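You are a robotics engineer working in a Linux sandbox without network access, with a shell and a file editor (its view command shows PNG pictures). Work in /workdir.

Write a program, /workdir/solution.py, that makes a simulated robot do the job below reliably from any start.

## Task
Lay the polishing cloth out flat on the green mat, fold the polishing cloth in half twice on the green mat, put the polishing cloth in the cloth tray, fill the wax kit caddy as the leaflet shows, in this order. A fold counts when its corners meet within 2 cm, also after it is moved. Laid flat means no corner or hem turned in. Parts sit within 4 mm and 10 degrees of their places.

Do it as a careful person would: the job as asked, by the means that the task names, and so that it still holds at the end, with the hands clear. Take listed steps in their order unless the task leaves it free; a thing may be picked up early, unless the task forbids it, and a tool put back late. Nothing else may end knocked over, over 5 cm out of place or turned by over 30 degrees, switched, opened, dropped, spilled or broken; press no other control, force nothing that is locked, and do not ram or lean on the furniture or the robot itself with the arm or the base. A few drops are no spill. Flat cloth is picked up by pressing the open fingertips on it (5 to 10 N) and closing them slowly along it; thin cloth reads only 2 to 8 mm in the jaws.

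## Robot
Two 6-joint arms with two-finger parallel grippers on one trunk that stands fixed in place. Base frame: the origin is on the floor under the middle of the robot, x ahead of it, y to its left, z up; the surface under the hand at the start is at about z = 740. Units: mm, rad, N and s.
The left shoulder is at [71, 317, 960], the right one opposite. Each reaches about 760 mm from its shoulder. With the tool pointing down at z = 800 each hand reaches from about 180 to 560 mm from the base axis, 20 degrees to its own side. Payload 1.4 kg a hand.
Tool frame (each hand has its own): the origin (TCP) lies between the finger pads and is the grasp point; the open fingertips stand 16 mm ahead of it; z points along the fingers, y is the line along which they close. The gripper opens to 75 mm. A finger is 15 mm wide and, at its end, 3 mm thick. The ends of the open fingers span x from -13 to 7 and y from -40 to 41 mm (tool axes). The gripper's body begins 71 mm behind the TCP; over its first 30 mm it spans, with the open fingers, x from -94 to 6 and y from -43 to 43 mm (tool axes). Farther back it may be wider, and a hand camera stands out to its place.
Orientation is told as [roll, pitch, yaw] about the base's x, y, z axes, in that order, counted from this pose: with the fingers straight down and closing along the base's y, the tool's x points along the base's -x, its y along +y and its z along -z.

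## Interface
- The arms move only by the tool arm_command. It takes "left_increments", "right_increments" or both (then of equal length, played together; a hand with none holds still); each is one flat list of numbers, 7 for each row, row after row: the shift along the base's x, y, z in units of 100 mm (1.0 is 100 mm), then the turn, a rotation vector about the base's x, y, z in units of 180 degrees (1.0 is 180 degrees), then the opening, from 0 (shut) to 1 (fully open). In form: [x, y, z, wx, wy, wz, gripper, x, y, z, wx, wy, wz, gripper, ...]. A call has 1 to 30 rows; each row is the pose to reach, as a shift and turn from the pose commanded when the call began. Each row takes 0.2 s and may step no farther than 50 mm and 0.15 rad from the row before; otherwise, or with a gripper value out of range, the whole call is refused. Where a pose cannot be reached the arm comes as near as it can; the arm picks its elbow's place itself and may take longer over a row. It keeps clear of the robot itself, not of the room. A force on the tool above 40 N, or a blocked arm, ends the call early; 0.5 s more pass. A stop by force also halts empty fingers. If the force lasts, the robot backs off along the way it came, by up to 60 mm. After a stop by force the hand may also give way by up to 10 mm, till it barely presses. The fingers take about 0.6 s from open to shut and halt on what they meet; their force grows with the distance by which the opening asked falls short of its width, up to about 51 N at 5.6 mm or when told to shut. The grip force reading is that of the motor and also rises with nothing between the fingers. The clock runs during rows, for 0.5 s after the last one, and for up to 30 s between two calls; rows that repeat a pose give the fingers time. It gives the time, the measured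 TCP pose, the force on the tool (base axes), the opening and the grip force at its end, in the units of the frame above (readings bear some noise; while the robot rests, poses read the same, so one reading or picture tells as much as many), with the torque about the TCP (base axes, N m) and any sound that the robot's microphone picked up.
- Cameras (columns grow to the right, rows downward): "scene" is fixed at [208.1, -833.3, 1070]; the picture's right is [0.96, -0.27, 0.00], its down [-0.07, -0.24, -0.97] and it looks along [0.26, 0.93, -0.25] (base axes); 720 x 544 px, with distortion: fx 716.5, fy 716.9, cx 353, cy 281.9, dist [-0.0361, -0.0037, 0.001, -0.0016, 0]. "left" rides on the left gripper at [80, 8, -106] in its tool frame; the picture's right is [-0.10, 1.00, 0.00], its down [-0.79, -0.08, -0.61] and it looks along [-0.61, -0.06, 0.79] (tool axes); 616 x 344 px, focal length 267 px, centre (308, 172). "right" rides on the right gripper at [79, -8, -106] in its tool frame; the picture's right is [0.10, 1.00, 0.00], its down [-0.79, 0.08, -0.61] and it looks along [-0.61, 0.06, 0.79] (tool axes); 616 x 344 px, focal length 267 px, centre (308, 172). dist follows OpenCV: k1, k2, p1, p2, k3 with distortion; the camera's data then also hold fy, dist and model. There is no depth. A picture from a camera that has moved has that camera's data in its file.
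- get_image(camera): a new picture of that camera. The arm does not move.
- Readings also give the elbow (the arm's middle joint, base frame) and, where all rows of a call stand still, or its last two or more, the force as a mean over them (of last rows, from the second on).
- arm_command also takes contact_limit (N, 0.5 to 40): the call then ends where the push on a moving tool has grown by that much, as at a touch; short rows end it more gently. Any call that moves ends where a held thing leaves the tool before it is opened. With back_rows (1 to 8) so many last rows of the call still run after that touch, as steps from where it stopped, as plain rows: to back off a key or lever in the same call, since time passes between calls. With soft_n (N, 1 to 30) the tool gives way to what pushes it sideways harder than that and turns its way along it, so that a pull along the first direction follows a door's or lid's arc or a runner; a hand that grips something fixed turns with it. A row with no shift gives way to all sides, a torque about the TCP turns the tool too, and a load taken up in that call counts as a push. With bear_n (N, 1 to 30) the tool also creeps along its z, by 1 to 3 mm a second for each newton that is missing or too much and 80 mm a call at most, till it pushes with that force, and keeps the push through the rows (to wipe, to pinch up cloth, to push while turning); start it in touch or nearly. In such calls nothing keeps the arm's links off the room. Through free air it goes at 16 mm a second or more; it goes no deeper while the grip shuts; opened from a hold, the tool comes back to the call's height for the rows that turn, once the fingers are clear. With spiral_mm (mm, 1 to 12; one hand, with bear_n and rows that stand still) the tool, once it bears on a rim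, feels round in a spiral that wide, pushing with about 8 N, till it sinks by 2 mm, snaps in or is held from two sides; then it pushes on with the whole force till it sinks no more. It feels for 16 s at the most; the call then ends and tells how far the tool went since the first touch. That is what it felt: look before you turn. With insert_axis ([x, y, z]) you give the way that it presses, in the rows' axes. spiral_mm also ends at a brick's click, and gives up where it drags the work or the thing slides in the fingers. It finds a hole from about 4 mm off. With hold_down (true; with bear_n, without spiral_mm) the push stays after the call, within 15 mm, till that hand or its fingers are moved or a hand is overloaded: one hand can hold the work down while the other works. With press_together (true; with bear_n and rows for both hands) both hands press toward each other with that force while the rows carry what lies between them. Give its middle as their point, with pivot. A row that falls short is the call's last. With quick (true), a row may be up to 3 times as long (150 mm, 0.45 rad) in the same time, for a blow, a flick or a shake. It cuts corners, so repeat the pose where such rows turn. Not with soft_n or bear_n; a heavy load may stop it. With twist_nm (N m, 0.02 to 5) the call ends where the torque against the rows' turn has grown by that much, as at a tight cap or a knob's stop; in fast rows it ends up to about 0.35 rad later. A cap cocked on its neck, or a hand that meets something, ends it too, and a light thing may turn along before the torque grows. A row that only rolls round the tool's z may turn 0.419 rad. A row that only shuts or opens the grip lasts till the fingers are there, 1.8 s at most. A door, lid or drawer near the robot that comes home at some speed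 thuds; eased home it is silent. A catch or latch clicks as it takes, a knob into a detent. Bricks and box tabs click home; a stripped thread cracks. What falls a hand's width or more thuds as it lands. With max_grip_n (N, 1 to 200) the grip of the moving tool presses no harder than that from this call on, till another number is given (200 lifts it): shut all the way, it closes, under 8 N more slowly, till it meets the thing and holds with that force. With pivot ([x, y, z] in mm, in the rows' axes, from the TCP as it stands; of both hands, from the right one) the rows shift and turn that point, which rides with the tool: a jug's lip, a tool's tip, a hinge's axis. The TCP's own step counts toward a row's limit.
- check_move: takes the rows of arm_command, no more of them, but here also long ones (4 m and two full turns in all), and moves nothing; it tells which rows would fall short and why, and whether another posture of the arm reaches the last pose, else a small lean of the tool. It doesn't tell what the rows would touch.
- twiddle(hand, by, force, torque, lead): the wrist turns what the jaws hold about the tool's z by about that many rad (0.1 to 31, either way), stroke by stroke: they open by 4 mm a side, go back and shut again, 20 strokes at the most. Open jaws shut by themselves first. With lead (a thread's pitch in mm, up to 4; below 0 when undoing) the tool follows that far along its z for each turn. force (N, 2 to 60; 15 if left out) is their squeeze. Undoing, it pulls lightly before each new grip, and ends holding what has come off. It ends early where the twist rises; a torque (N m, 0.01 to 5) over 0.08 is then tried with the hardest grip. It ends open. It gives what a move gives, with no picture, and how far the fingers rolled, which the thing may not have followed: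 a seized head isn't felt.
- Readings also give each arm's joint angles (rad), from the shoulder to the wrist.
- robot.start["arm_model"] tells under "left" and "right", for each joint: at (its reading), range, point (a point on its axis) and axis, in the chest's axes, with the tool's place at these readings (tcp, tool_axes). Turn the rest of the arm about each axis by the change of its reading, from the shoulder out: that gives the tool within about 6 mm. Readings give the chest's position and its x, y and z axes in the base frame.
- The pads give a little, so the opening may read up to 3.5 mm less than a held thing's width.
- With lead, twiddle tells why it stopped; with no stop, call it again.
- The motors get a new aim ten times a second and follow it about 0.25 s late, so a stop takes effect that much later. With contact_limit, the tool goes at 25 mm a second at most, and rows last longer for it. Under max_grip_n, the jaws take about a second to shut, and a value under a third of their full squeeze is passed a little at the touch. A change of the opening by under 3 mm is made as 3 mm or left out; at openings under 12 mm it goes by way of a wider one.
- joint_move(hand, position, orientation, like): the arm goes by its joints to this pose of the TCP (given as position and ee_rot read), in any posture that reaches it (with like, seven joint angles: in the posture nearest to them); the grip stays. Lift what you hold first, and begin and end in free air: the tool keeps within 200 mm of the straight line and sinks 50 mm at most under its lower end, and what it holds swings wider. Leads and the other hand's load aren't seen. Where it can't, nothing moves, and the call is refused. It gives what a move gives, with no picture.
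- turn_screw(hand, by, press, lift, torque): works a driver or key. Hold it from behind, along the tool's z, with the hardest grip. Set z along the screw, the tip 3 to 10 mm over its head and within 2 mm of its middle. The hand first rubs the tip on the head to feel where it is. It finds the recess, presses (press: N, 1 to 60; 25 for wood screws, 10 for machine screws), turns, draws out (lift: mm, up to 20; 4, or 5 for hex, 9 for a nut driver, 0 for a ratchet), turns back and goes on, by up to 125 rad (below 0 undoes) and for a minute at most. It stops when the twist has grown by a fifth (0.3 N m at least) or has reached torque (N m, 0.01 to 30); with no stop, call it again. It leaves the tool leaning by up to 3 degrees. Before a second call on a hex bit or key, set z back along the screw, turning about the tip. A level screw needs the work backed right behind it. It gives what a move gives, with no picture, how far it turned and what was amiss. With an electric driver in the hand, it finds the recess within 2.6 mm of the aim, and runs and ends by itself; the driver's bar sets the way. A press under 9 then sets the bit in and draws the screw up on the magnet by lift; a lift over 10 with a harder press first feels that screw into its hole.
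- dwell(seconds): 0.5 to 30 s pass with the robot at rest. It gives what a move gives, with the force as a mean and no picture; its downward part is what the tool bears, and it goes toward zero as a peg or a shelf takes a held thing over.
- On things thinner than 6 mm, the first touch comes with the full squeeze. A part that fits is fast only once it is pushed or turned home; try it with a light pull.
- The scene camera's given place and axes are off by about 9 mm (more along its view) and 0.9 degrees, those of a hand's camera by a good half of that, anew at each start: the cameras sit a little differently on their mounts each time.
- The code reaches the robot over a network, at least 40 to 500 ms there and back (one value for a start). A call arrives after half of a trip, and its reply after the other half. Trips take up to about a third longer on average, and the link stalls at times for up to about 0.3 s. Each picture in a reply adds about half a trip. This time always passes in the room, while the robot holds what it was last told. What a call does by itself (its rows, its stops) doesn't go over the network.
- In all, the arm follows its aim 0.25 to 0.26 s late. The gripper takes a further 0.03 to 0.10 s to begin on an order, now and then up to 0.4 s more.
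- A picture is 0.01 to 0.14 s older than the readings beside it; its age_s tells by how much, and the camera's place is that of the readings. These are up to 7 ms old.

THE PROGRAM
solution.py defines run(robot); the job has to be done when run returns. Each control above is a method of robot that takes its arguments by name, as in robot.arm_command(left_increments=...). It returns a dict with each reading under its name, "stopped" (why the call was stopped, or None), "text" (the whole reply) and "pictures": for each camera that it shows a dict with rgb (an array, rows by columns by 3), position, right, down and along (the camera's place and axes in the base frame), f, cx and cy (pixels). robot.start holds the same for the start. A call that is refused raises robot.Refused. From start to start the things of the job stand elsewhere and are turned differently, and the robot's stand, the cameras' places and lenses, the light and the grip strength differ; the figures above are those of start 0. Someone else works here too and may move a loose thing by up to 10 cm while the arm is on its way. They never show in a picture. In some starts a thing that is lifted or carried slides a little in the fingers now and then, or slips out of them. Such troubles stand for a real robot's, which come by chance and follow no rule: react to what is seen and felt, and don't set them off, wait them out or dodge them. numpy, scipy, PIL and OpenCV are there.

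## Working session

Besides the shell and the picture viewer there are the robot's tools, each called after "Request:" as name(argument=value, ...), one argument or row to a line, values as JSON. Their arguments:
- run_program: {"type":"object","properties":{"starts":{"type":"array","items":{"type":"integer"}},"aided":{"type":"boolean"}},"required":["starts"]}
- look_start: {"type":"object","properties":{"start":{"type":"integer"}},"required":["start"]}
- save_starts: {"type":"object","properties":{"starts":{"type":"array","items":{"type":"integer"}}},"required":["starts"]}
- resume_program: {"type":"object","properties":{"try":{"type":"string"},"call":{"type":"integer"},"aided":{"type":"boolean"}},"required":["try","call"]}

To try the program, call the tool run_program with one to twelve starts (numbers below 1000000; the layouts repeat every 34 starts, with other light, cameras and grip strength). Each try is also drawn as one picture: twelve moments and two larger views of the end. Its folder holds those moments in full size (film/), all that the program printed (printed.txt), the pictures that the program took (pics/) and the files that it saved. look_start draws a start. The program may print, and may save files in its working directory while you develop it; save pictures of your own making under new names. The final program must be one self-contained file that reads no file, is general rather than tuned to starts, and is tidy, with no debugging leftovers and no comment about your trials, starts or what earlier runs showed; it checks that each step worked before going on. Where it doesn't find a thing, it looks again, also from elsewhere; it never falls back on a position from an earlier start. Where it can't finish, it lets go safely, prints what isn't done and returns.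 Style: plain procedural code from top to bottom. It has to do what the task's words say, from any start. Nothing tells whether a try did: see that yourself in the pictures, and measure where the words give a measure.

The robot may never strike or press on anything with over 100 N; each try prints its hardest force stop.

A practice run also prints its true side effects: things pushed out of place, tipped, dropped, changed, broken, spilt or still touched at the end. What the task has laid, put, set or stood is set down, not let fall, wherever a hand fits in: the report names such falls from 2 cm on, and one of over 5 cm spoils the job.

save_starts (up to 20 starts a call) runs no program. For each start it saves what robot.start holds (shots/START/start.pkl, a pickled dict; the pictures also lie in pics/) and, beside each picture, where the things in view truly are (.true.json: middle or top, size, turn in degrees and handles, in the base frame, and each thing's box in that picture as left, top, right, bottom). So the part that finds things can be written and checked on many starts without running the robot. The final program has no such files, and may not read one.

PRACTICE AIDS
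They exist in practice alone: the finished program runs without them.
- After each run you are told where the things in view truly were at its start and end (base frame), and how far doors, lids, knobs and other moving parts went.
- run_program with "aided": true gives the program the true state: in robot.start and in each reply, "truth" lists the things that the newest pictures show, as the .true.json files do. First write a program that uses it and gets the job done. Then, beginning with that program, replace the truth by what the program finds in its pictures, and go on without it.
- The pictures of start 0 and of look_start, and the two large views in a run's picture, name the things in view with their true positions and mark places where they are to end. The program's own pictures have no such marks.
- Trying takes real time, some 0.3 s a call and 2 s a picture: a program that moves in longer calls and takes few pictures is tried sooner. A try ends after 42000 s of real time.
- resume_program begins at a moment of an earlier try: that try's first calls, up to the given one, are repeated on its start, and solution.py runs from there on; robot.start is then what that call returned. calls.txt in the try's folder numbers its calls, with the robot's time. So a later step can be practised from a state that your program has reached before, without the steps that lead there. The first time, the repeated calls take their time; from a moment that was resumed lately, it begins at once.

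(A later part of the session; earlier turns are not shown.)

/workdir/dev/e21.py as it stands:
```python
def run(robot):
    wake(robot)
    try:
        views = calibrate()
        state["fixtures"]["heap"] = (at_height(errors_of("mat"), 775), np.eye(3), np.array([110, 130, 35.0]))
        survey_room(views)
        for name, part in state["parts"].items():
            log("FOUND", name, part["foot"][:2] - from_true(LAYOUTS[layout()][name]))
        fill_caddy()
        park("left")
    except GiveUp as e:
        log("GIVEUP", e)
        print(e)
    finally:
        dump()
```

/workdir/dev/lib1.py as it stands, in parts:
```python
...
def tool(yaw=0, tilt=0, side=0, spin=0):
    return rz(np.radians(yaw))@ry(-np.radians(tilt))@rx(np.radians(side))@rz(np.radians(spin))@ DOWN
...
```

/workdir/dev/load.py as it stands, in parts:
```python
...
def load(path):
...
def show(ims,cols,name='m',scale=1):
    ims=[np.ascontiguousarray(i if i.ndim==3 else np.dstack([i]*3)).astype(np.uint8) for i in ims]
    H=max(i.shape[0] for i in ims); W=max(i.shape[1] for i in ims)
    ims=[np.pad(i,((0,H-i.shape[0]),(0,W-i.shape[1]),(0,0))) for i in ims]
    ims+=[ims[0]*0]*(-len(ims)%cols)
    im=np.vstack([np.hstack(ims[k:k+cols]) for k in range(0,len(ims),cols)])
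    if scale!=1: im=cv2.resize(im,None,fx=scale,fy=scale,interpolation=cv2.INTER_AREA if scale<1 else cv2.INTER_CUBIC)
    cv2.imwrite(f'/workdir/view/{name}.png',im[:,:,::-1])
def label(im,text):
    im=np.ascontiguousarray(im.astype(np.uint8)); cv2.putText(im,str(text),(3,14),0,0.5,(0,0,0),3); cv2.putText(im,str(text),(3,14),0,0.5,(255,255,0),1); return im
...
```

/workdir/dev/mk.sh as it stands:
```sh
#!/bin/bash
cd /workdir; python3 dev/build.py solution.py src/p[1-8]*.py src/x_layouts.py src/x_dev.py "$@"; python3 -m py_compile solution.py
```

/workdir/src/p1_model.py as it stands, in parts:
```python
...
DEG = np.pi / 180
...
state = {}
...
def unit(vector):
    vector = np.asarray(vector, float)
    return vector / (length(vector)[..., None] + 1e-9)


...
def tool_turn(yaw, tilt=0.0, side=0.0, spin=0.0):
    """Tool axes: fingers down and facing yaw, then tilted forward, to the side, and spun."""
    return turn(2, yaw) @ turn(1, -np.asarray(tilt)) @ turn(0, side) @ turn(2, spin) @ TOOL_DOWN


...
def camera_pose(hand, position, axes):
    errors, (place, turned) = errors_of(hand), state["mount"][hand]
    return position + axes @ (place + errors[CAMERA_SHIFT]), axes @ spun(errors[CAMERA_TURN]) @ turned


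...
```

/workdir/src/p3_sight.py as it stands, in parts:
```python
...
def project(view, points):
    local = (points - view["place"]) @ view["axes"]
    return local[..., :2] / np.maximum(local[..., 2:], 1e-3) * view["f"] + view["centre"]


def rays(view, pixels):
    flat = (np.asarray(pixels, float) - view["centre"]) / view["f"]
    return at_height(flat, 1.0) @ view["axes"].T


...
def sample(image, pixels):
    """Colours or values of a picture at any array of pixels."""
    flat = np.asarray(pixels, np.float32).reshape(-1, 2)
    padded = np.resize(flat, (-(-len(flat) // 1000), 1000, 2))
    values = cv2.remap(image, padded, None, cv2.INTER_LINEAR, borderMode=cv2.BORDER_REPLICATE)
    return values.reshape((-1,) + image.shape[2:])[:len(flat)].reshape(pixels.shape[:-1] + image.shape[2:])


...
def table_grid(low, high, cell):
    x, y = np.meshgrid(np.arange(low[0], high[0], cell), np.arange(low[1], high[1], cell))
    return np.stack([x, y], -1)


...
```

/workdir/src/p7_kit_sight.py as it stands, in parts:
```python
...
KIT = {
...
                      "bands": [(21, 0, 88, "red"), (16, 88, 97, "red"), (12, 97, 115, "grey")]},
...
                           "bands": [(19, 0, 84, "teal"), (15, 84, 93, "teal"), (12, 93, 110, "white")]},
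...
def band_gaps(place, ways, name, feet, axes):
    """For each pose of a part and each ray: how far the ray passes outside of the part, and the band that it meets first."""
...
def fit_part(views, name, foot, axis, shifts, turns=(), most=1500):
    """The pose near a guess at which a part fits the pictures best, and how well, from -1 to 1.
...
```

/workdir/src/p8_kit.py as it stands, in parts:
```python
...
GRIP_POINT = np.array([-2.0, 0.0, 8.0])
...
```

View /workdir/view/m.png

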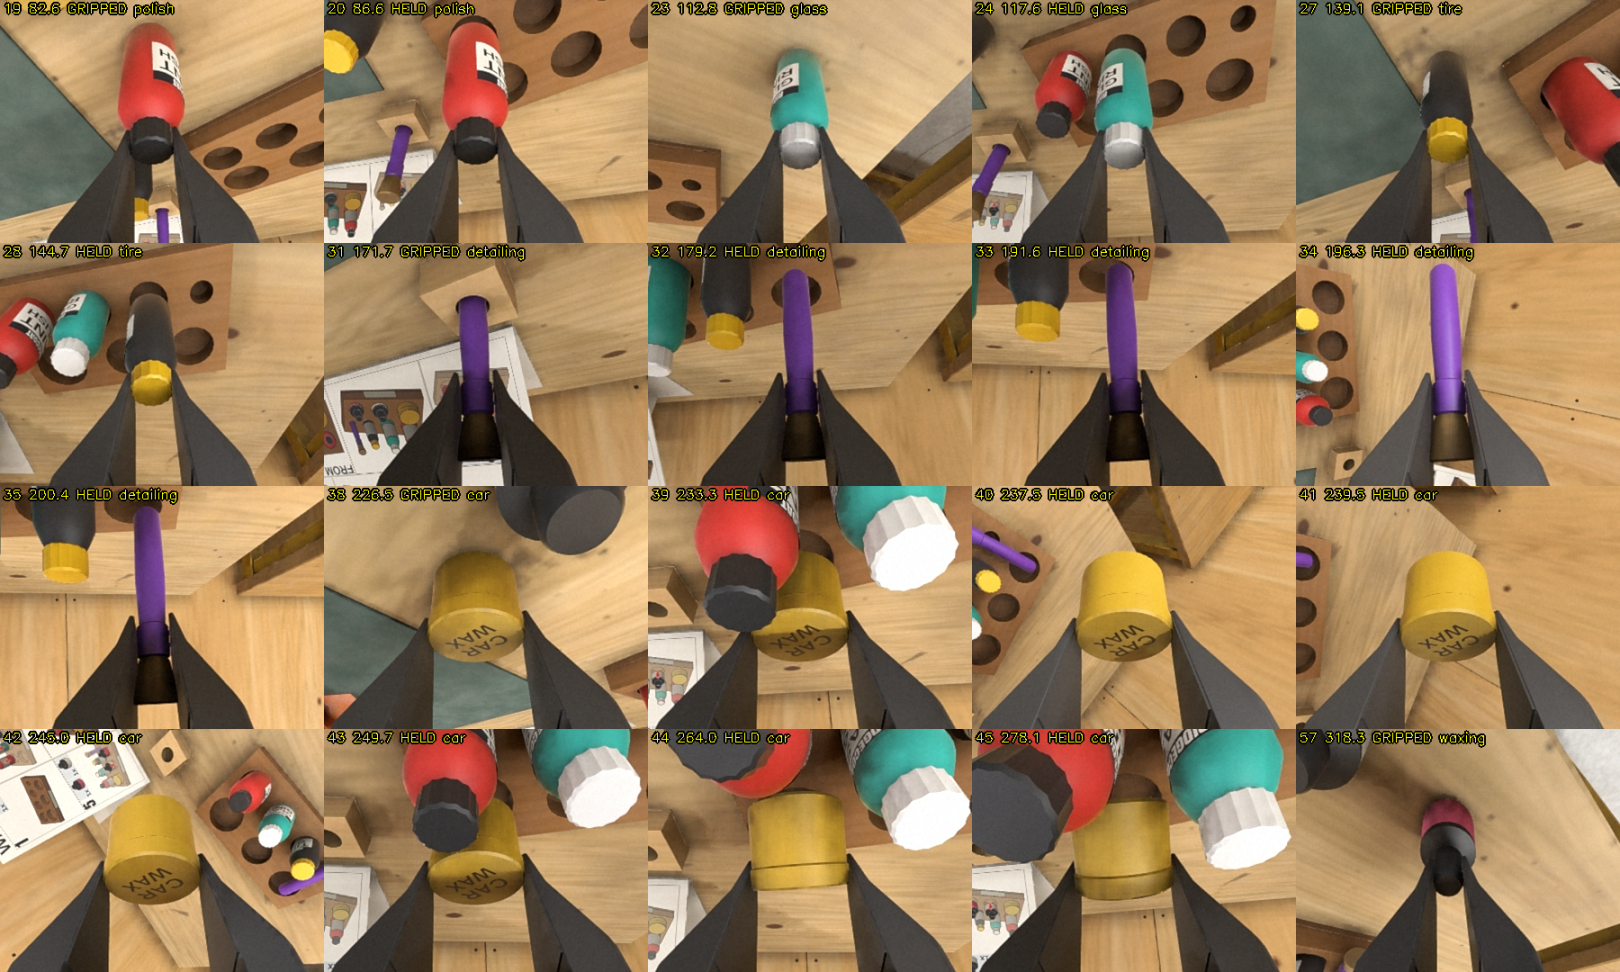

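```bash
cd /workdir/dev; python3 - <<'E'
p='/workdir/src/p3_sight.py'; s=open(p).read()
s=s.replace("padded = np.resize(flat, (-(-len(flat) // 1000), 1000, 2))","padded = np.resize(flat, (len(flat) // 1000 + 1, 1000, 2))")
open(p,'w').write(s)
E
./mk.sh dev/e21.py; cat > v16.py <<'E'
from load import *
S.log=lambda *w: None
V={v['number']:v for v in load('031_start4')}
state['parts']={}; state['seated']=[]
ims=[]
for n,name,tilt in ((20,'polish bottle',14),(24,'glass rinse bottle',7),(28,'tire gel bottle',7),(34,'detailing brush',50),(42,'car wax tin',21),(56,'waxing pad',14),(57,'waxing pad',14),(58,'waxing pad',14)):
    v=V[n]; tool=v["axes"]@camera_pose("left",np.zeros(3),np.eye(3))[1].T; pos=v["place"]-camera_pose("left",np.zeros(3),tool)[0]
    axis=tool_turn(0.,tilt*DEG)[2]; foot=GRIP_POINT-KIT[name]['grip'][0]*axis+(0,0,60*(n==56)); ahead=np.cross((0,1,0),axis)
    f,a,m=fit_part([v],name,pos+tool@foot,tool@axis,np.array([5*axis,4*ahead,(0,1,0)])@tool.T,np.array([(0,3,0),ahead])@tool.T*DEG)
    print(n,name,m,(f-pos)@tool-foot,((f-pos)@tool-foot)@axis,v['opening'])
    c=project(v,f+a*KIT[name]['grip'][0]*0.75); k=3.0 if 'pad' not in name else 4.5; W,H=400,520
    px=table_grid((0,0),(W,H),1)/k+c-np.array([W,H])/2/k
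    im=sample(v['rgb'],px); g,b=band_gaps(v['place'],unit(rays(v,px)).reshape(-1,3),name,f[None],a[None]); lab=np.where(g[0]<0,b[0]+1,0).reshape(H,W).astype(np.uint8)
    im=(255*(im/255.)**0.6).astype(np.uint8); e=(cv2.dilate(lab,np.ones((2,2)))!=lab)&((np.add.outer(np.arange(H),np.arange(W))//4)%2==0); im[e]=(0,255,0); ims.append(label(im,n))
show(ims,4)
E
python3 v16.py
```

```text
20 polish bottle 0.8305258586227909 [2.5 0.2 1.4] -1.9635941473978362 24.4
24 glass rinse bottle 0.865755408259901 [-2.8  1.8  2.9] -2.5752103456128643 23.2
28 tire gel bottle 0.9100171426095034 [-6.7 -3.8  3. ] -2.159113089982019 22.8
34 detailing brush 0.8424479298149092 [ 2.3  1.1 -5.8] 1.9951590525440206 20.2
42 car wax tin 0.9404989654738577 [-2.7 -0.   2.4] -1.3012079631987077 54.7
56 waxing pad 0.8766870561489274 [-2.9  0.7  8.8] -7.795693286522405 45.3
57 waxing pad 0.6645018979869772 [-12.5   1.4  23.1] -19.368949498229505 16.6
58 waxing pad 0.7089146915319766 [-15.6   0.3  24.1] -19.582968073593122 16.6
```

```bash
cd /workdir; wc -l src/*.py; ls dev; ls runs | tail -12
```

```text
   255 src/p1_model.py
   398 src/p2_motion.py
   349 src/p3_sight.py
   139 src/p4_cloth_sight.py
   448 src/p5_cloth.py
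   329 src/p6_fold.py
   355 src/p7_kit_sight.py
   222 src/p8_kit.py
    44 src/x_dev.py
     3 src/x_layouts.py
    12 src/x_resume.py
  2554 total
build.py
cal1.py
cal2.py
cal3.py
e0.py
e1.py
e10.py
e11.py
e12.py
e13.py
e14.py
e15.py
e16.py
e17.py
e18.py
e19.py
e2.py
e20.py
e21.py
e3.py
e4.py
e5.py
e6.py
e7.py
e8.py
e9.py
fake.py
fric.py
g1.py
g2.py
kin.py
kp.py
lg.sh
lib0.py
lib1.py
load.py
mk.sh
mkresume.py
mont.py
old
old_p5_run008.py
prof.py
src_before_017
sumlog.sh
summary.py
summary2.py
t1.py
t10.py
t11.py
t12.py
t13.py
t14.py
t15.py
t16.py
t17.py
t18.py
t19.py
t2.py
t20.py
t21.py
t22.py
t23.py
t24.py
t25.py
t26.py
t27.py
t28.py
t29.py
t3.py
t4.py
t5.py
t6.py
t7.py
t8.py
t9.py
tips.py
v1.py
v10.py
v11.py
v12.py
v13.py
v14.py
v15.py
v16.py
v2.py
v3.py
v4.py
v5.py
v6.py
v7.py
v8.py
v9.py
027_start5
028_start5
029_start5
030_start31
031_start0
031_start1
031_start10
031_start22
031_start26
031_start3
031_start4
031_start9
```

```bash
cd /workdir; cat src/p7_kit_sight.py
```

```text
# ---------------------------------------------------------------- seeing the wax kit, the tray and the leaflet

# Tones are log red/green, log green/blue and log brightness, counted from those of the table's wood.
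PALETTE = {"wood": [(0, 0, 0), (0, 0, -0.5)], "brown": [(0.14, 0.09, -0.25), (0.15, 0.08, -1.05)],
           "grey": [(-0.15, -0.31, -0.8), (-0.11, -0.25, -0.25), (-0.07, -0.2, -1.2)], "white": [(-0.17, -0.32, 0.3)],
           "green": [(-0.31, -0.26, -0.46)], "teal": [(-0.55, -0.2, -0.4), (-0.3, -0.02, -0.4)],
           "red": [(0.85, -0.16, -0.5), (0.52, -0.1, -0.5)], "pink": [(0.62, -0.5, -0.64), (0.36, -0.38, -0.7)],
           "purple": [(0.33, -1.17, -0.45), (0.22, -0.85, -0.4)], "yellow": [(0.02, 0.36, 0), (0.1, 0.72, -0.6)],
           "blue": [(-0.47, -0.69, -0.2)], "orange": [(0.4, 0.31, -0.28), (0.33, 0.1, -0.1)]}

# The parts in the leaflet's order. hole: x, y and radius in the caddy; bands: radius, lower and upper
# end and colour of each cylinder, from the foot up; grip: the height and width at which it is held.
KIT = {
    "polish bottle": {"hole": (-80.0, 30.0, 22.0), "grip": (109, 24), "label": True,
                      "bands": [(21, 0, 88, "red"), (16, 88, 97, "red"), (12, 97, 115, "grey")]},
    "glass rinse bottle": {"hole": (-20.0, 30.0, 20.0), "grip": (104, 24), "label": True,
                           "bands": [(19, 0, 84, "teal"), (15, 84, 93, "teal"), (12, 93, 110, "white")]},
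    "tire gel bottle": {"hole": (38.0, 30.0, 18.0), "grip": (95, 24), "label": True,
                        "bands": [(12, 85, 100, "yellow"), (17, 0, 77, "grey"), (14, 77, 85, "grey")]},
    "detailing brush": {"hole": (88.0, 30.0, 10.2), "grip": (90, 18), "label": False,
                        "bands": [(8.7, 26, 100, "purple"), (9.3, 0, 26, None), (12, 100, 125, None)]},
    "car wax tin": {"hole": (-74.0, -28.0, 28.0), "grip": (42, 56), "label": False,
                    "bands": [(27, 0, 36, "yellow"), (28, 36, 46, "yellow")]},
    "buffing pad": {"hole": (4.0, -28.0, 24.0), "grip": (49, 22), "label": False,
                    "bands": [(23, 0, 26, "grey"), (22.5, 26, 30, "grey"), (11, 30, 55, "grey")]},
    "waxing pad": {"hole": (76.0, -28.0, 24.0), "grip": (49, 22), "label": False,
                   "bands": [(23, 0, 26, "pink"), (22.5, 26, 30, "grey"), (11, 30, 55, "grey")]}}
SEARCH_ORDER = ("polish bottle", "glass rinse bottle", "detailing brush", "car wax tin", "tire gel bottle", "waxing pad", "buffing pad")
CADDY_HALF, CADDY_TOP, HOLE_FLOOR = np.array([115.0, 66.0]), 770.0, 744.0
TRAY_HALF, TRAY_TOP = np.array([128.0, 113.0]), 768.0


def colour_shares(view):
    """How well each pixel matches each colour of the palette, from 0 to 1."""
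    if "shares" not in view:
        red, green, blue = np.moveaxis(np.log(view["soft"]), -1, 0)
        tones = np.dstack([red - green, green - blue, np.log(view["soft"].mean(-1))])
        spots, wood = tones[::4, ::4][view["free"][::4, ::4] > 0], state["wood"][view["hand"]]
        for reach in (0.12, 0.08, 0.06):
            near = length(spots[:, :2] - wood[:2]) < reach
            wood = np.median(spots[near], 0) if near.mean() > 0.08 else wood
        state["wood"][view["hand"]] = 0.8 * state["wood"][view["hand"]] + 0.2 * wood
        weights = np.array([1, 1, 0.2], np.float32)
        tones = ((tones - wood) * weights).astype(np.float32)
        distances = np.array([np.min([length(tones - np.float32(tone) * weights) for tone in PALETTE[colour]], 0) for colour in PALETTE])
        shares = np.exp((distances.min(0) - distances) / 0.025)
        view["shares"] = dict(zip(PALETTE, shares / shares.sum(0)))
    return view["shares"]


def best_fit(score, spread, rounds=9, count=60):
    """The numbers near zero that score best: random trials, drawn ever closer round the best ones."""
    random, middle, root = np.random.default_rng(0), np.zeros(len(spread)), np.diag(spread)
    for _ in range(rounds):
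        trials = middle + random.normal(size=(count, len(spread))) @ root.T
        good = trials[np.argsort(-score(trials))[:count // 5]]
        root = np.linalg.cholesky((good - middle).T @ (good - middle) / len(good) + 0.1 * root @ root.T)
        middle = good.mean(0)
    return middle


def colour_peaks(views, colour, z, radius, count):
    """The places at a height where the pictures show most of a colour."""
    cell, middle = 4.0, errors_of("mat")[:2]
    grid = table_grid(middle - (300, 600), middle + (520, 760), cell)
    points, total, number = at_height(grid, z), 0.0, 0.5
    for view in views:
        seen = sees(view, points)
        total, number = total + seen * sample(colour_shares(view)[colour], np.clip(project(view, points), -9, 9999)), number + seen
    blurred = [cv2.GaussianBlur(np.float32(total / number), (0, 0), size * radius / cell) for size in (0.5, 1.2)]
    score = blurred[0] - 0.7 * blurred[1]
    peaks = np.argwhere((score == cv2.dilate(score, np.ones((9, 9)))) & (score > 0.02))
    return grid[tuple(peaks[np.argsort(-score[tuple(peaks.T)])[:count]].T)]


def box_corners(half, top):
    return np.array(list(itertools.product((-half[0], half[0]), (-half[1], half[1]), (TABLE_Z, top))))


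def find_solid(views, colours, corners, places, yaws):
    """Place and turn of a convex thing of these colours, searched from some places and turns on; or None."""
    maps = [np.float32((2 * sum(colour_shares(view)[colour] for colour in colours) - 0.8) * view["free"])[::2, ::2] for view in views]

    def cover(poses):
        total, area = np.zeros(len(poses)), np.zeros(len(poses))
        points = at_height(poses, 0)[:, None] + corners @ np.swapaxes(turn(2, poses[:, 2]), 1, 2)
        for view, values in zip(views, maps):
            depth = (points - view["place"]) @ view["axes"][:, 2]
            for index, pixels in enumerate(project(view, points) / 2):
                if depth[index].min() > 40:
                    mask = cv2.fillConvexPoly(np.zeros(values.shape, np.uint8), cv2.convexHull(np.int32(pixels * 16)), 1, shift=4)
                    pixel_area = (2 * depth[index].mean() / view["f"]) ** 2
                    total[index] += pixel_area * cv2.mean(values, mask)[0] * cv2.countNonZero(mask)
                    area[index] += pixel_area * cv2.countNonZero(mask & view["free"][::2, ::2])
        return total, area

    size, starts = length(corners[:, :2]).max(), np.array([(*xy, yaw + errors_of("mat")[2]) for xy in places for yaw in yaws])
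    if not len(starts):
        return None
    start = starts[np.argmax(cover(starts)[0])]
    pose = start + best_fit(lambda changes: cover(start + changes)[0], (size / 6, size / 6, 10 * DEG), 9, 40)
    total, area = cover(pose[None])
    log("   solid", colours, to_local("mat", pose), "yaw %.1f" % (pose[2] / DEG), "match %.2f" % (total / area)[0], "area %.2f" % (area[0] / size ** 2))  #DEV
    return pose if total > 0.45 * area and area > 1.5 * size ** 2 else None


def find_tray(views):
    pose = find_solid(views, ["blue"], box_corners(TRAY_HALF, TRAY_TOP), colour_peaks(views, "blue", TRAY_TOP, 90, 3), np.arange(-30, 31, 15) * DEG)
    if pose is not None:
        state["fixtures"]["tray"] = (at_height(pose, (TABLE_Z + TRAY_TOP) / 2), turn(2, pose[2]), np.r_[TRAY_HALF, (TRAY_TOP - TABLE_Z) / 2])
    return pose is not None


def find_leaflet(views):
    """The leaflet leans back on a prop; both are kept as boards that the arms stay clear of."""
    corners = np.array([(x, y, z) for y in (-210, 210) for x, z in ((-96, TABLE_Z), (34, 1005), (96, TABLE_Z))])
    pose = find_solid(views, ["white", "grey"], corners, from_local("mat", table_grid((300, -150), (451, 201), 50).reshape(-1, 2)), np.array([-15, 0, 15]) * DEG)
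    if pose is not None:
        for name, low in (("leaflet", corners[0]), ("prop", corners[2])):
            edge = corners[1] - low
            state["fixtures"][name] = (at_height(pose, 0) + turn(2, pose[2]) @ ((low + edge / 2) * (1, 0, 1)),
                                       turn(2, pose[2]) @ turn(1, np.arctan2(edge[0], edge[2])), np.array([5, 214, length(edge) / 2 + 4]))
    return pose is not None


def under_leaflet(point):
    """Whether a point lies under the leaflet or behind it, where its drawings of the parts seem to be."""
    centre, axes, half = state["fixtures"]["leaflet"]
    return abs((point - centre) @ axes[:, 1]) < half[1] and (at_height(point, TABLE_Z) - centre) @ axes[:, 0] > -12


def bands_of(name):
    """The bands of a part, without what is sunk into the caddy."""
    sunk = CADDY_TOP - HOLE_FLOOR if name in state["seated"] else 0
    return [(radius, max(low, sunk), high, colour) for radius, low, high, colour in KIT[name]["bands"] if high > sunk]


def band_gaps(place, ways, name, feet, axes):
    """For each pose of a part and each ray: how far the ray passes outside of the part, and the band that it meets first."""
    radius, low, high = np.float32([band[:3] for band in bands_of(name)]).T[:, :, None, None]
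    origin, ways, axes = np.float32(place - feet), np.float32(ways), np.float32(axes)
    height, rise = np.sum(origin * axes, 1, keepdims=True), axes @ ways.T + 1e-6
    flat = np.maximum(1 - rise ** 2, 1e-5)
    closest = (height * rise - origin @ ways.T) / flat
    miss = np.maximum(np.sum(origin ** 2, 1, keepdims=True) - height ** 2 - flat * closest ** 2, 0)
    first, last = np.minimum((low - height) / rise, (high - height) / rise), np.maximum((low - height) / rise, (high - height) / rise)
    gaps = np.sqrt(miss + flat * (np.clip(closest, first, last) - closest) ** 2) - radius
    entry = np.where(gaps < 0, np.maximum(first, closest - np.sqrt(np.maximum(radius ** 2 - miss, 0) / flat)), np.inf)
    return gaps.min(0), entry.argmin(0)


def behind_parts(view, ways, beyond, ignore=()):
    """Whether known parts that stand nearer than a distance hide these rays."""
    hidden = np.zeros(len(ways), bool)
    for name, part in state["parts"].items():
        if name not in ignore and length(part["foot"] - view["place"]) < beyond:
            hidden |= band_gaps(view["place"], ways, name, part["foot"][None], part["axis"][None])[0][0] < 2.5
    return hidden


def part_patch(view, name, foot, axis, margin, most):
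    """Rays through the pixels round a part, what each of them tells for each band, and the area that each stands for."""
    pixels = table_grid((0, 0), view["free"].shape[::-1], 1)
    coarse = band_gaps(view["place"], unit(rays(view, pixels[::4, ::4])).reshape(-1, 3), name, foot[None], axis[None])[0]
    depth = (foot + 40 * axis - view["place"]) @ view["axes"][:, 2]
    near = cv2.resize(np.uint8(coarse < margin).reshape(pixels[::4, ::4].shape[:2]), None, fx=4, fy=4, interpolation=cv2.INTER_NEAREST)
    stride = max(1, int(np.sqrt(near.sum() / most) + 0.5))
    column, row = pixels[::stride, ::stride][(near & view["free"])[::stride, ::stride] * (depth > 30) > 0].T
    ways, shares = unit(rays(view, np.c_[column, row])), {colour: share[row, column] for colour, share in colour_shares(view).items()}
    pale = shares["grey"] + shares["white"]
    shares.update(grey=pale - 0.5 * shares["white"], white=pale)
    votes = np.array([0 * pale if colour is None else np.maximum(2 * shares[colour], 0.95 * KIT[name]["label"] * pale) - 1
                      for _, _, _, colour in bands_of(name)])
    free = ~behind_parts(view, ways, length(foot - view["place"]), (name,))
    return view["place"], ways[free], votes[:, free], (stride * depth / view["f"]) ** 2


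def fit_part(views, name, foot, axis, shifts, turns=(), most=1500):
    """The pose near a guess at which a part fits the pictures best, and how well, from -1 to 1.

    shifts and turns are the vectors by which the guess may be off; it turns about the part's grip.
    """
    shifts, turns, grip = np.reshape(shifts, (-1, 3)), np.reshape(turns, (-1, 3)), KIT[name]["grip"][0]
    patches = [part_patch(view, name, foot, axis, 8 + 2 * length(shifts).max() + 150 * length(turns).max(initial=0), most) for view in views]
    patches = [patch for patch in patches if len(patch[1])]

    def poses(numbers):
        axes = spun(numbers[:, len(shifts):] @ turns) @ axis
        return foot + numbers[:, :len(shifts)] @ shifts + grip * (axis - axes), axes

    def score(numbers):
        total = -2.0 * np.sum(numbers ** 2, 1)
        for place, ways, votes, area in patches:
            gaps, bands = band_gaps(place, ways, name, *poses(numbers))
            total += area * np.sum((gaps < 0) * votes[bands, np.arange(len(ways))], 1)
        return total

    feet, axes = poses(best_fit(score, np.ones(len(shifts) + len(turns)), 5 + len(shifts) + len(turns), 20 + 10 * len(shifts))[None])
    whole, own, halo = np.zeros(2), np.zeros(2), np.zeros(2)
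    for place, ways, votes, area in patches:
        gaps, bands = (result[0] for result in band_gaps(place, ways, name, feet, axes))
        inside, ring = (gaps < 0) * votes[bands, np.arange(len(ways))], (gaps > 3) & (gaps < 8)
        whole += area * np.sum([inside, np.abs(inside)], 1)
        own += area * np.sum([inside, np.abs(inside)] * (bands == 0), 1)
        halo += area * np.sum([ring & (votes[0] > 0.6), ring], 1)
    match = min(whole[0] / (whole[1] + 150), own[0] / (own[1] + 50) + 0.3) - halo[0] / (halo[1] + 1)
    return feet[0], axes[0], match


def note_part(name, foot, axis=UP):
    state["parts"][name] = {"foot": foot, "axis": axis}
    if name == "detailing brush" and "stand" not in state["fixtures"]:
        state["fixtures"]["stand"] = (at_height(foot, TABLE_Z + 15), np.eye(3), np.array([32, 32, 15.0]))


def find_part(views, name):
    """Search the pictures for a part that stands on the table."""
    radius, low, high, colour = KIT[name]["bands"][0]
    rest = HOLE_FLOOR if name == "detailing brush" else TABLE_Z
    state["parts"].pop(name, None)
    taken = np.reshape([part["foot"][:2] for part in state["parts"].values()], (-1, 2))
    fits = [fit_part(views, name, at_height(xy, rest), UP, 12 * np.eye(3)[:2], most=400)
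            for xy in colour_peaks(views, colour, rest + (low + high) / 2, radius, 12 if colour == "grey" else 4)]
    fits = [(match, foot) for foot, _, match in fits if length(taken - foot[:2]).min(initial=99) > 30 and not under_leaflet(foot)]
    log("   part", name, [(round(float(match), 2), to_local("mat", foot).round().tolist()) for match, foot in sorted(fits, key=lambda fit: -fit[0])[:3]])  #DEV
    match, foot = max(fits, key=lambda fit: fit[0], default=(0, None))
    if match > 0.45:
        note_part(name, foot)
    return match > 0.45


def caddy_outline(view):
    """Points on the holes' rims and on the caddy's outline as the view has it, each with a point on its lighter side."""
    points, lighter = [], []
    for x, y, radius in (part["hole"] for part in KIT.values()):
        out = heading(np.linspace(0, 2 * np.pi, int(1.2 * radius) + 6, endpoint=False))
        points.append(at_height((x, y) + radius * out, CADDY_TOP))
        lighter.append(out)
    for out in heading(np.arange(4) * np.pi / 2):
        reach, width = np.abs(out) @ CADDY_HALF, np.abs(across(out)) @ CADDY_HALF
        side = reach * out + np.arange(6 - width, width - 5, 7.0)[:, None] * across(out)
        points.append(at_height(side, TABLE_Z if to_local("caddy", view["place"]) @ out > reach else CADDY_TOP))
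        lighter.append(np.tile(out, (len(side), 1)))
    points, lighter = np.vstack(points), np.vstack(lighter)
    return [at_height(from_local("caddy", points[:, :2] + shift), points[:, 2]) for shift in (0, lighter)]


def caddy_edges(view, reach):
    """The caddy's outline points for which the picture has an edge within reach, that edge's pixels and normals, and their share."""
    points, beside = caddy_outline(view)
    shown = sees(view, points) & ~behind_parts(view, unit(points - view["place"]), np.inf)
    points, beside = points[shown], beside[shown]
    pixels = project(view, points)
    along = unit(project(view, points + np.cross(UP, beside - points)) - pixels)
    normals = across(along) * np.sign(np.sum(across(along) * (project(view, beside) - pixels), 1))[:, None]
    steps = np.arange(-reach - 1, reach + 1.01, 0.25)
    shade = np.log(sample(view["soft"], pixels[:, None] + steps[:, None] * normals[:, None]).sum(-1))
    rise = shade[:, 8:] - shade[:, :-8]
    pixels = pixels + steps[4:-4][np.argmax(rise - 0.004 * np.abs(steps[4:-4]), 1)][:, None] * normals
    brown = np.maximum(*[sample(colour_shares(view)["brown"], pixels + step * normals) for step in (-2.5, 2.5)])
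    found = (rise.max(1) > 0.1) & (brown > 0.5)
    return points[found], pixels[found], normals[found], found.sum() / max(len(found), 60)


def register_on_caddy(view, reach=6):
    """Correct a picture's camera and the caddy's place by the caddy's edges. Tells whether they are where they were expected."""
    kept = state["estimate"].copy(), state["doubt"].copy(), view["place"], view["axes"]
    for reach, gates in ((reach, (reach, reach / 2)), (2.5, (2.5, 1.2))):
        points, pixels, normals, _ = caddy_edges(view, reach)
        local = at_height(to_local("caddy", points), points[:, 2])
        state["estimate"], state["doubt"], view["place"], view["axes"] = kept[0].copy(), kept[1].copy(), *kept[2:]
        points = at_height(from_local("caddy", local[:, :2]), local[:, 2])
        if not register(view, "caddy", lambda moved: np.sum((project(moved, points) - pixels) * normals, 1), (8, *gates)):
            break
    else:
        log("    caddy share %.2f" % caddy_edges(view, 1)[3])  #DEV
        if caddy_edges(view, 1)[3] > 0.6:
            note_caddy()
            return True
    state["estimate"], state["doubt"], view["place"], view["axes"] = kept
    return False


def hole_of(name):
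    return from_local("caddy", KIT[name]["hole"][:2])


def note_caddy():
    state["fixtures"]["caddy"] = (at_height(errors_of("caddy"), (TABLE_Z + CADDY_TOP) / 2), turn(2, errors_of("caddy")[2]),
                                  np.r_[CADDY_HALF, (CADDY_TOP - TABLE_Z) / 2])
    for name in state["seated"]:
        note_part(name, at_height(hole_of(name), HOLE_FLOOR))


def find_caddy(views):
    """Search the pictures for the caddy; its holes tell which way round it stands."""
    pose = find_solid(views, ["brown"], box_corners(CADDY_HALF, CADDY_TOP), colour_peaks(views, "brown", CADDY_TOP, 66, 6), np.arange(0, 180, 15) * DEG)
    if pose is None:
        return False
    tried = []
    for view, yaw in itertools.product(views, (0, np.pi)):
        place_target("caddy", pose + (0, 0, yaw), (5, 5, 2 * DEG))
        note_caddy()
        tried.append((len(caddy_edges(view, 3)[0]), yaw, view))
    for _, yaw, view in sorted(tried, key=lambda trial: -trial[0])[:4]:
        place_target("caddy", pose + (0, 0, yaw), (5, 5, 2 * DEG))
        note_caddy()
        if register_on_caddy(view):
            return True
    return False


def survey_kit(names, caddy, middle, half):
    """Look over a patch of the table till these parts, and the caddy if asked for, are found. Gives what is still missing."""
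    points = middle + table_grid(-half, half + 1, 40).reshape(-1, 2)
    views, shown, missing = [], np.zeros(len(points)), [name for name in SEARCH_ORDER if name in names] + ["caddy"] * caddy
    state["floor"] = 960.0
    for number in range(9):
        wanted = points[shown == shown.min()]
        wanted = wanted[length(wanted - wanted[np.argmax(length(wanted - middle))]) < 380]
        aside = 110 * heading(np.pi + 2.4 * (number // 3))
        views.append(look_from("left", np.vstack([at_height(wanted, z) for z in (TABLE_Z, 840)]), at_height(wanted.mean(0) + aside, 1170), FULL_OPENING))
        register_on_mat(views[-1])
        shown += (sees(views[-1], at_height(points, TABLE_Z)) & sees(views[-1], at_height(points, 840))) + 0.3 * (length(points[:, None] - wanted).min(1) == 0)
        if np.mean(shown >= 1) > 0.85 or number >= 3:
            missing = [name for name in missing if not (find_caddy(views[-5:]) if name == "caddy" else find_part(views[-5:], name))]
        if not missing:
            break
    return missing


def survey_room(views):
    """Find the leaflet, the tray and the kit, so that the arms can keep clear of them."""
    behind = at_height(from_local("mat", table_grid((250, -250), (351, 251), 100).reshape(-1, 2)), 870)
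    for back in (0, 80, 160):
        if find_leaflet(views):
            break
        views.append(look_from(near_hand(), behind, mat_points()[8] + (-100 - back, 0, 420), FULL_OPENING))
    else:
        raise GiveUp("the leaflet was not found")
    survey_tray()
    park("right")
    missing = survey_kit(KIT, True, from_local("mat", (65, 380)), np.array([240, 260]))
    log("MISSING", missing)  #DEV


def survey_tray():
    views, middle = [], at_height(from_local("mat", (0, -355)), TRAY_TOP)
    for reach, back in ((140, 60), (200, 130), (260, 0)):
        views.append(look_from("right", middle + box_corners((reach, reach), TRAY_TOP) * (1, 1, 0), middle + (-back, 0, 420), FULL_OPENING))
        register_on_mat(views[-1])
        if find_tray(views):
            return
    raise GiveUp("the cloth tray was not found")
```

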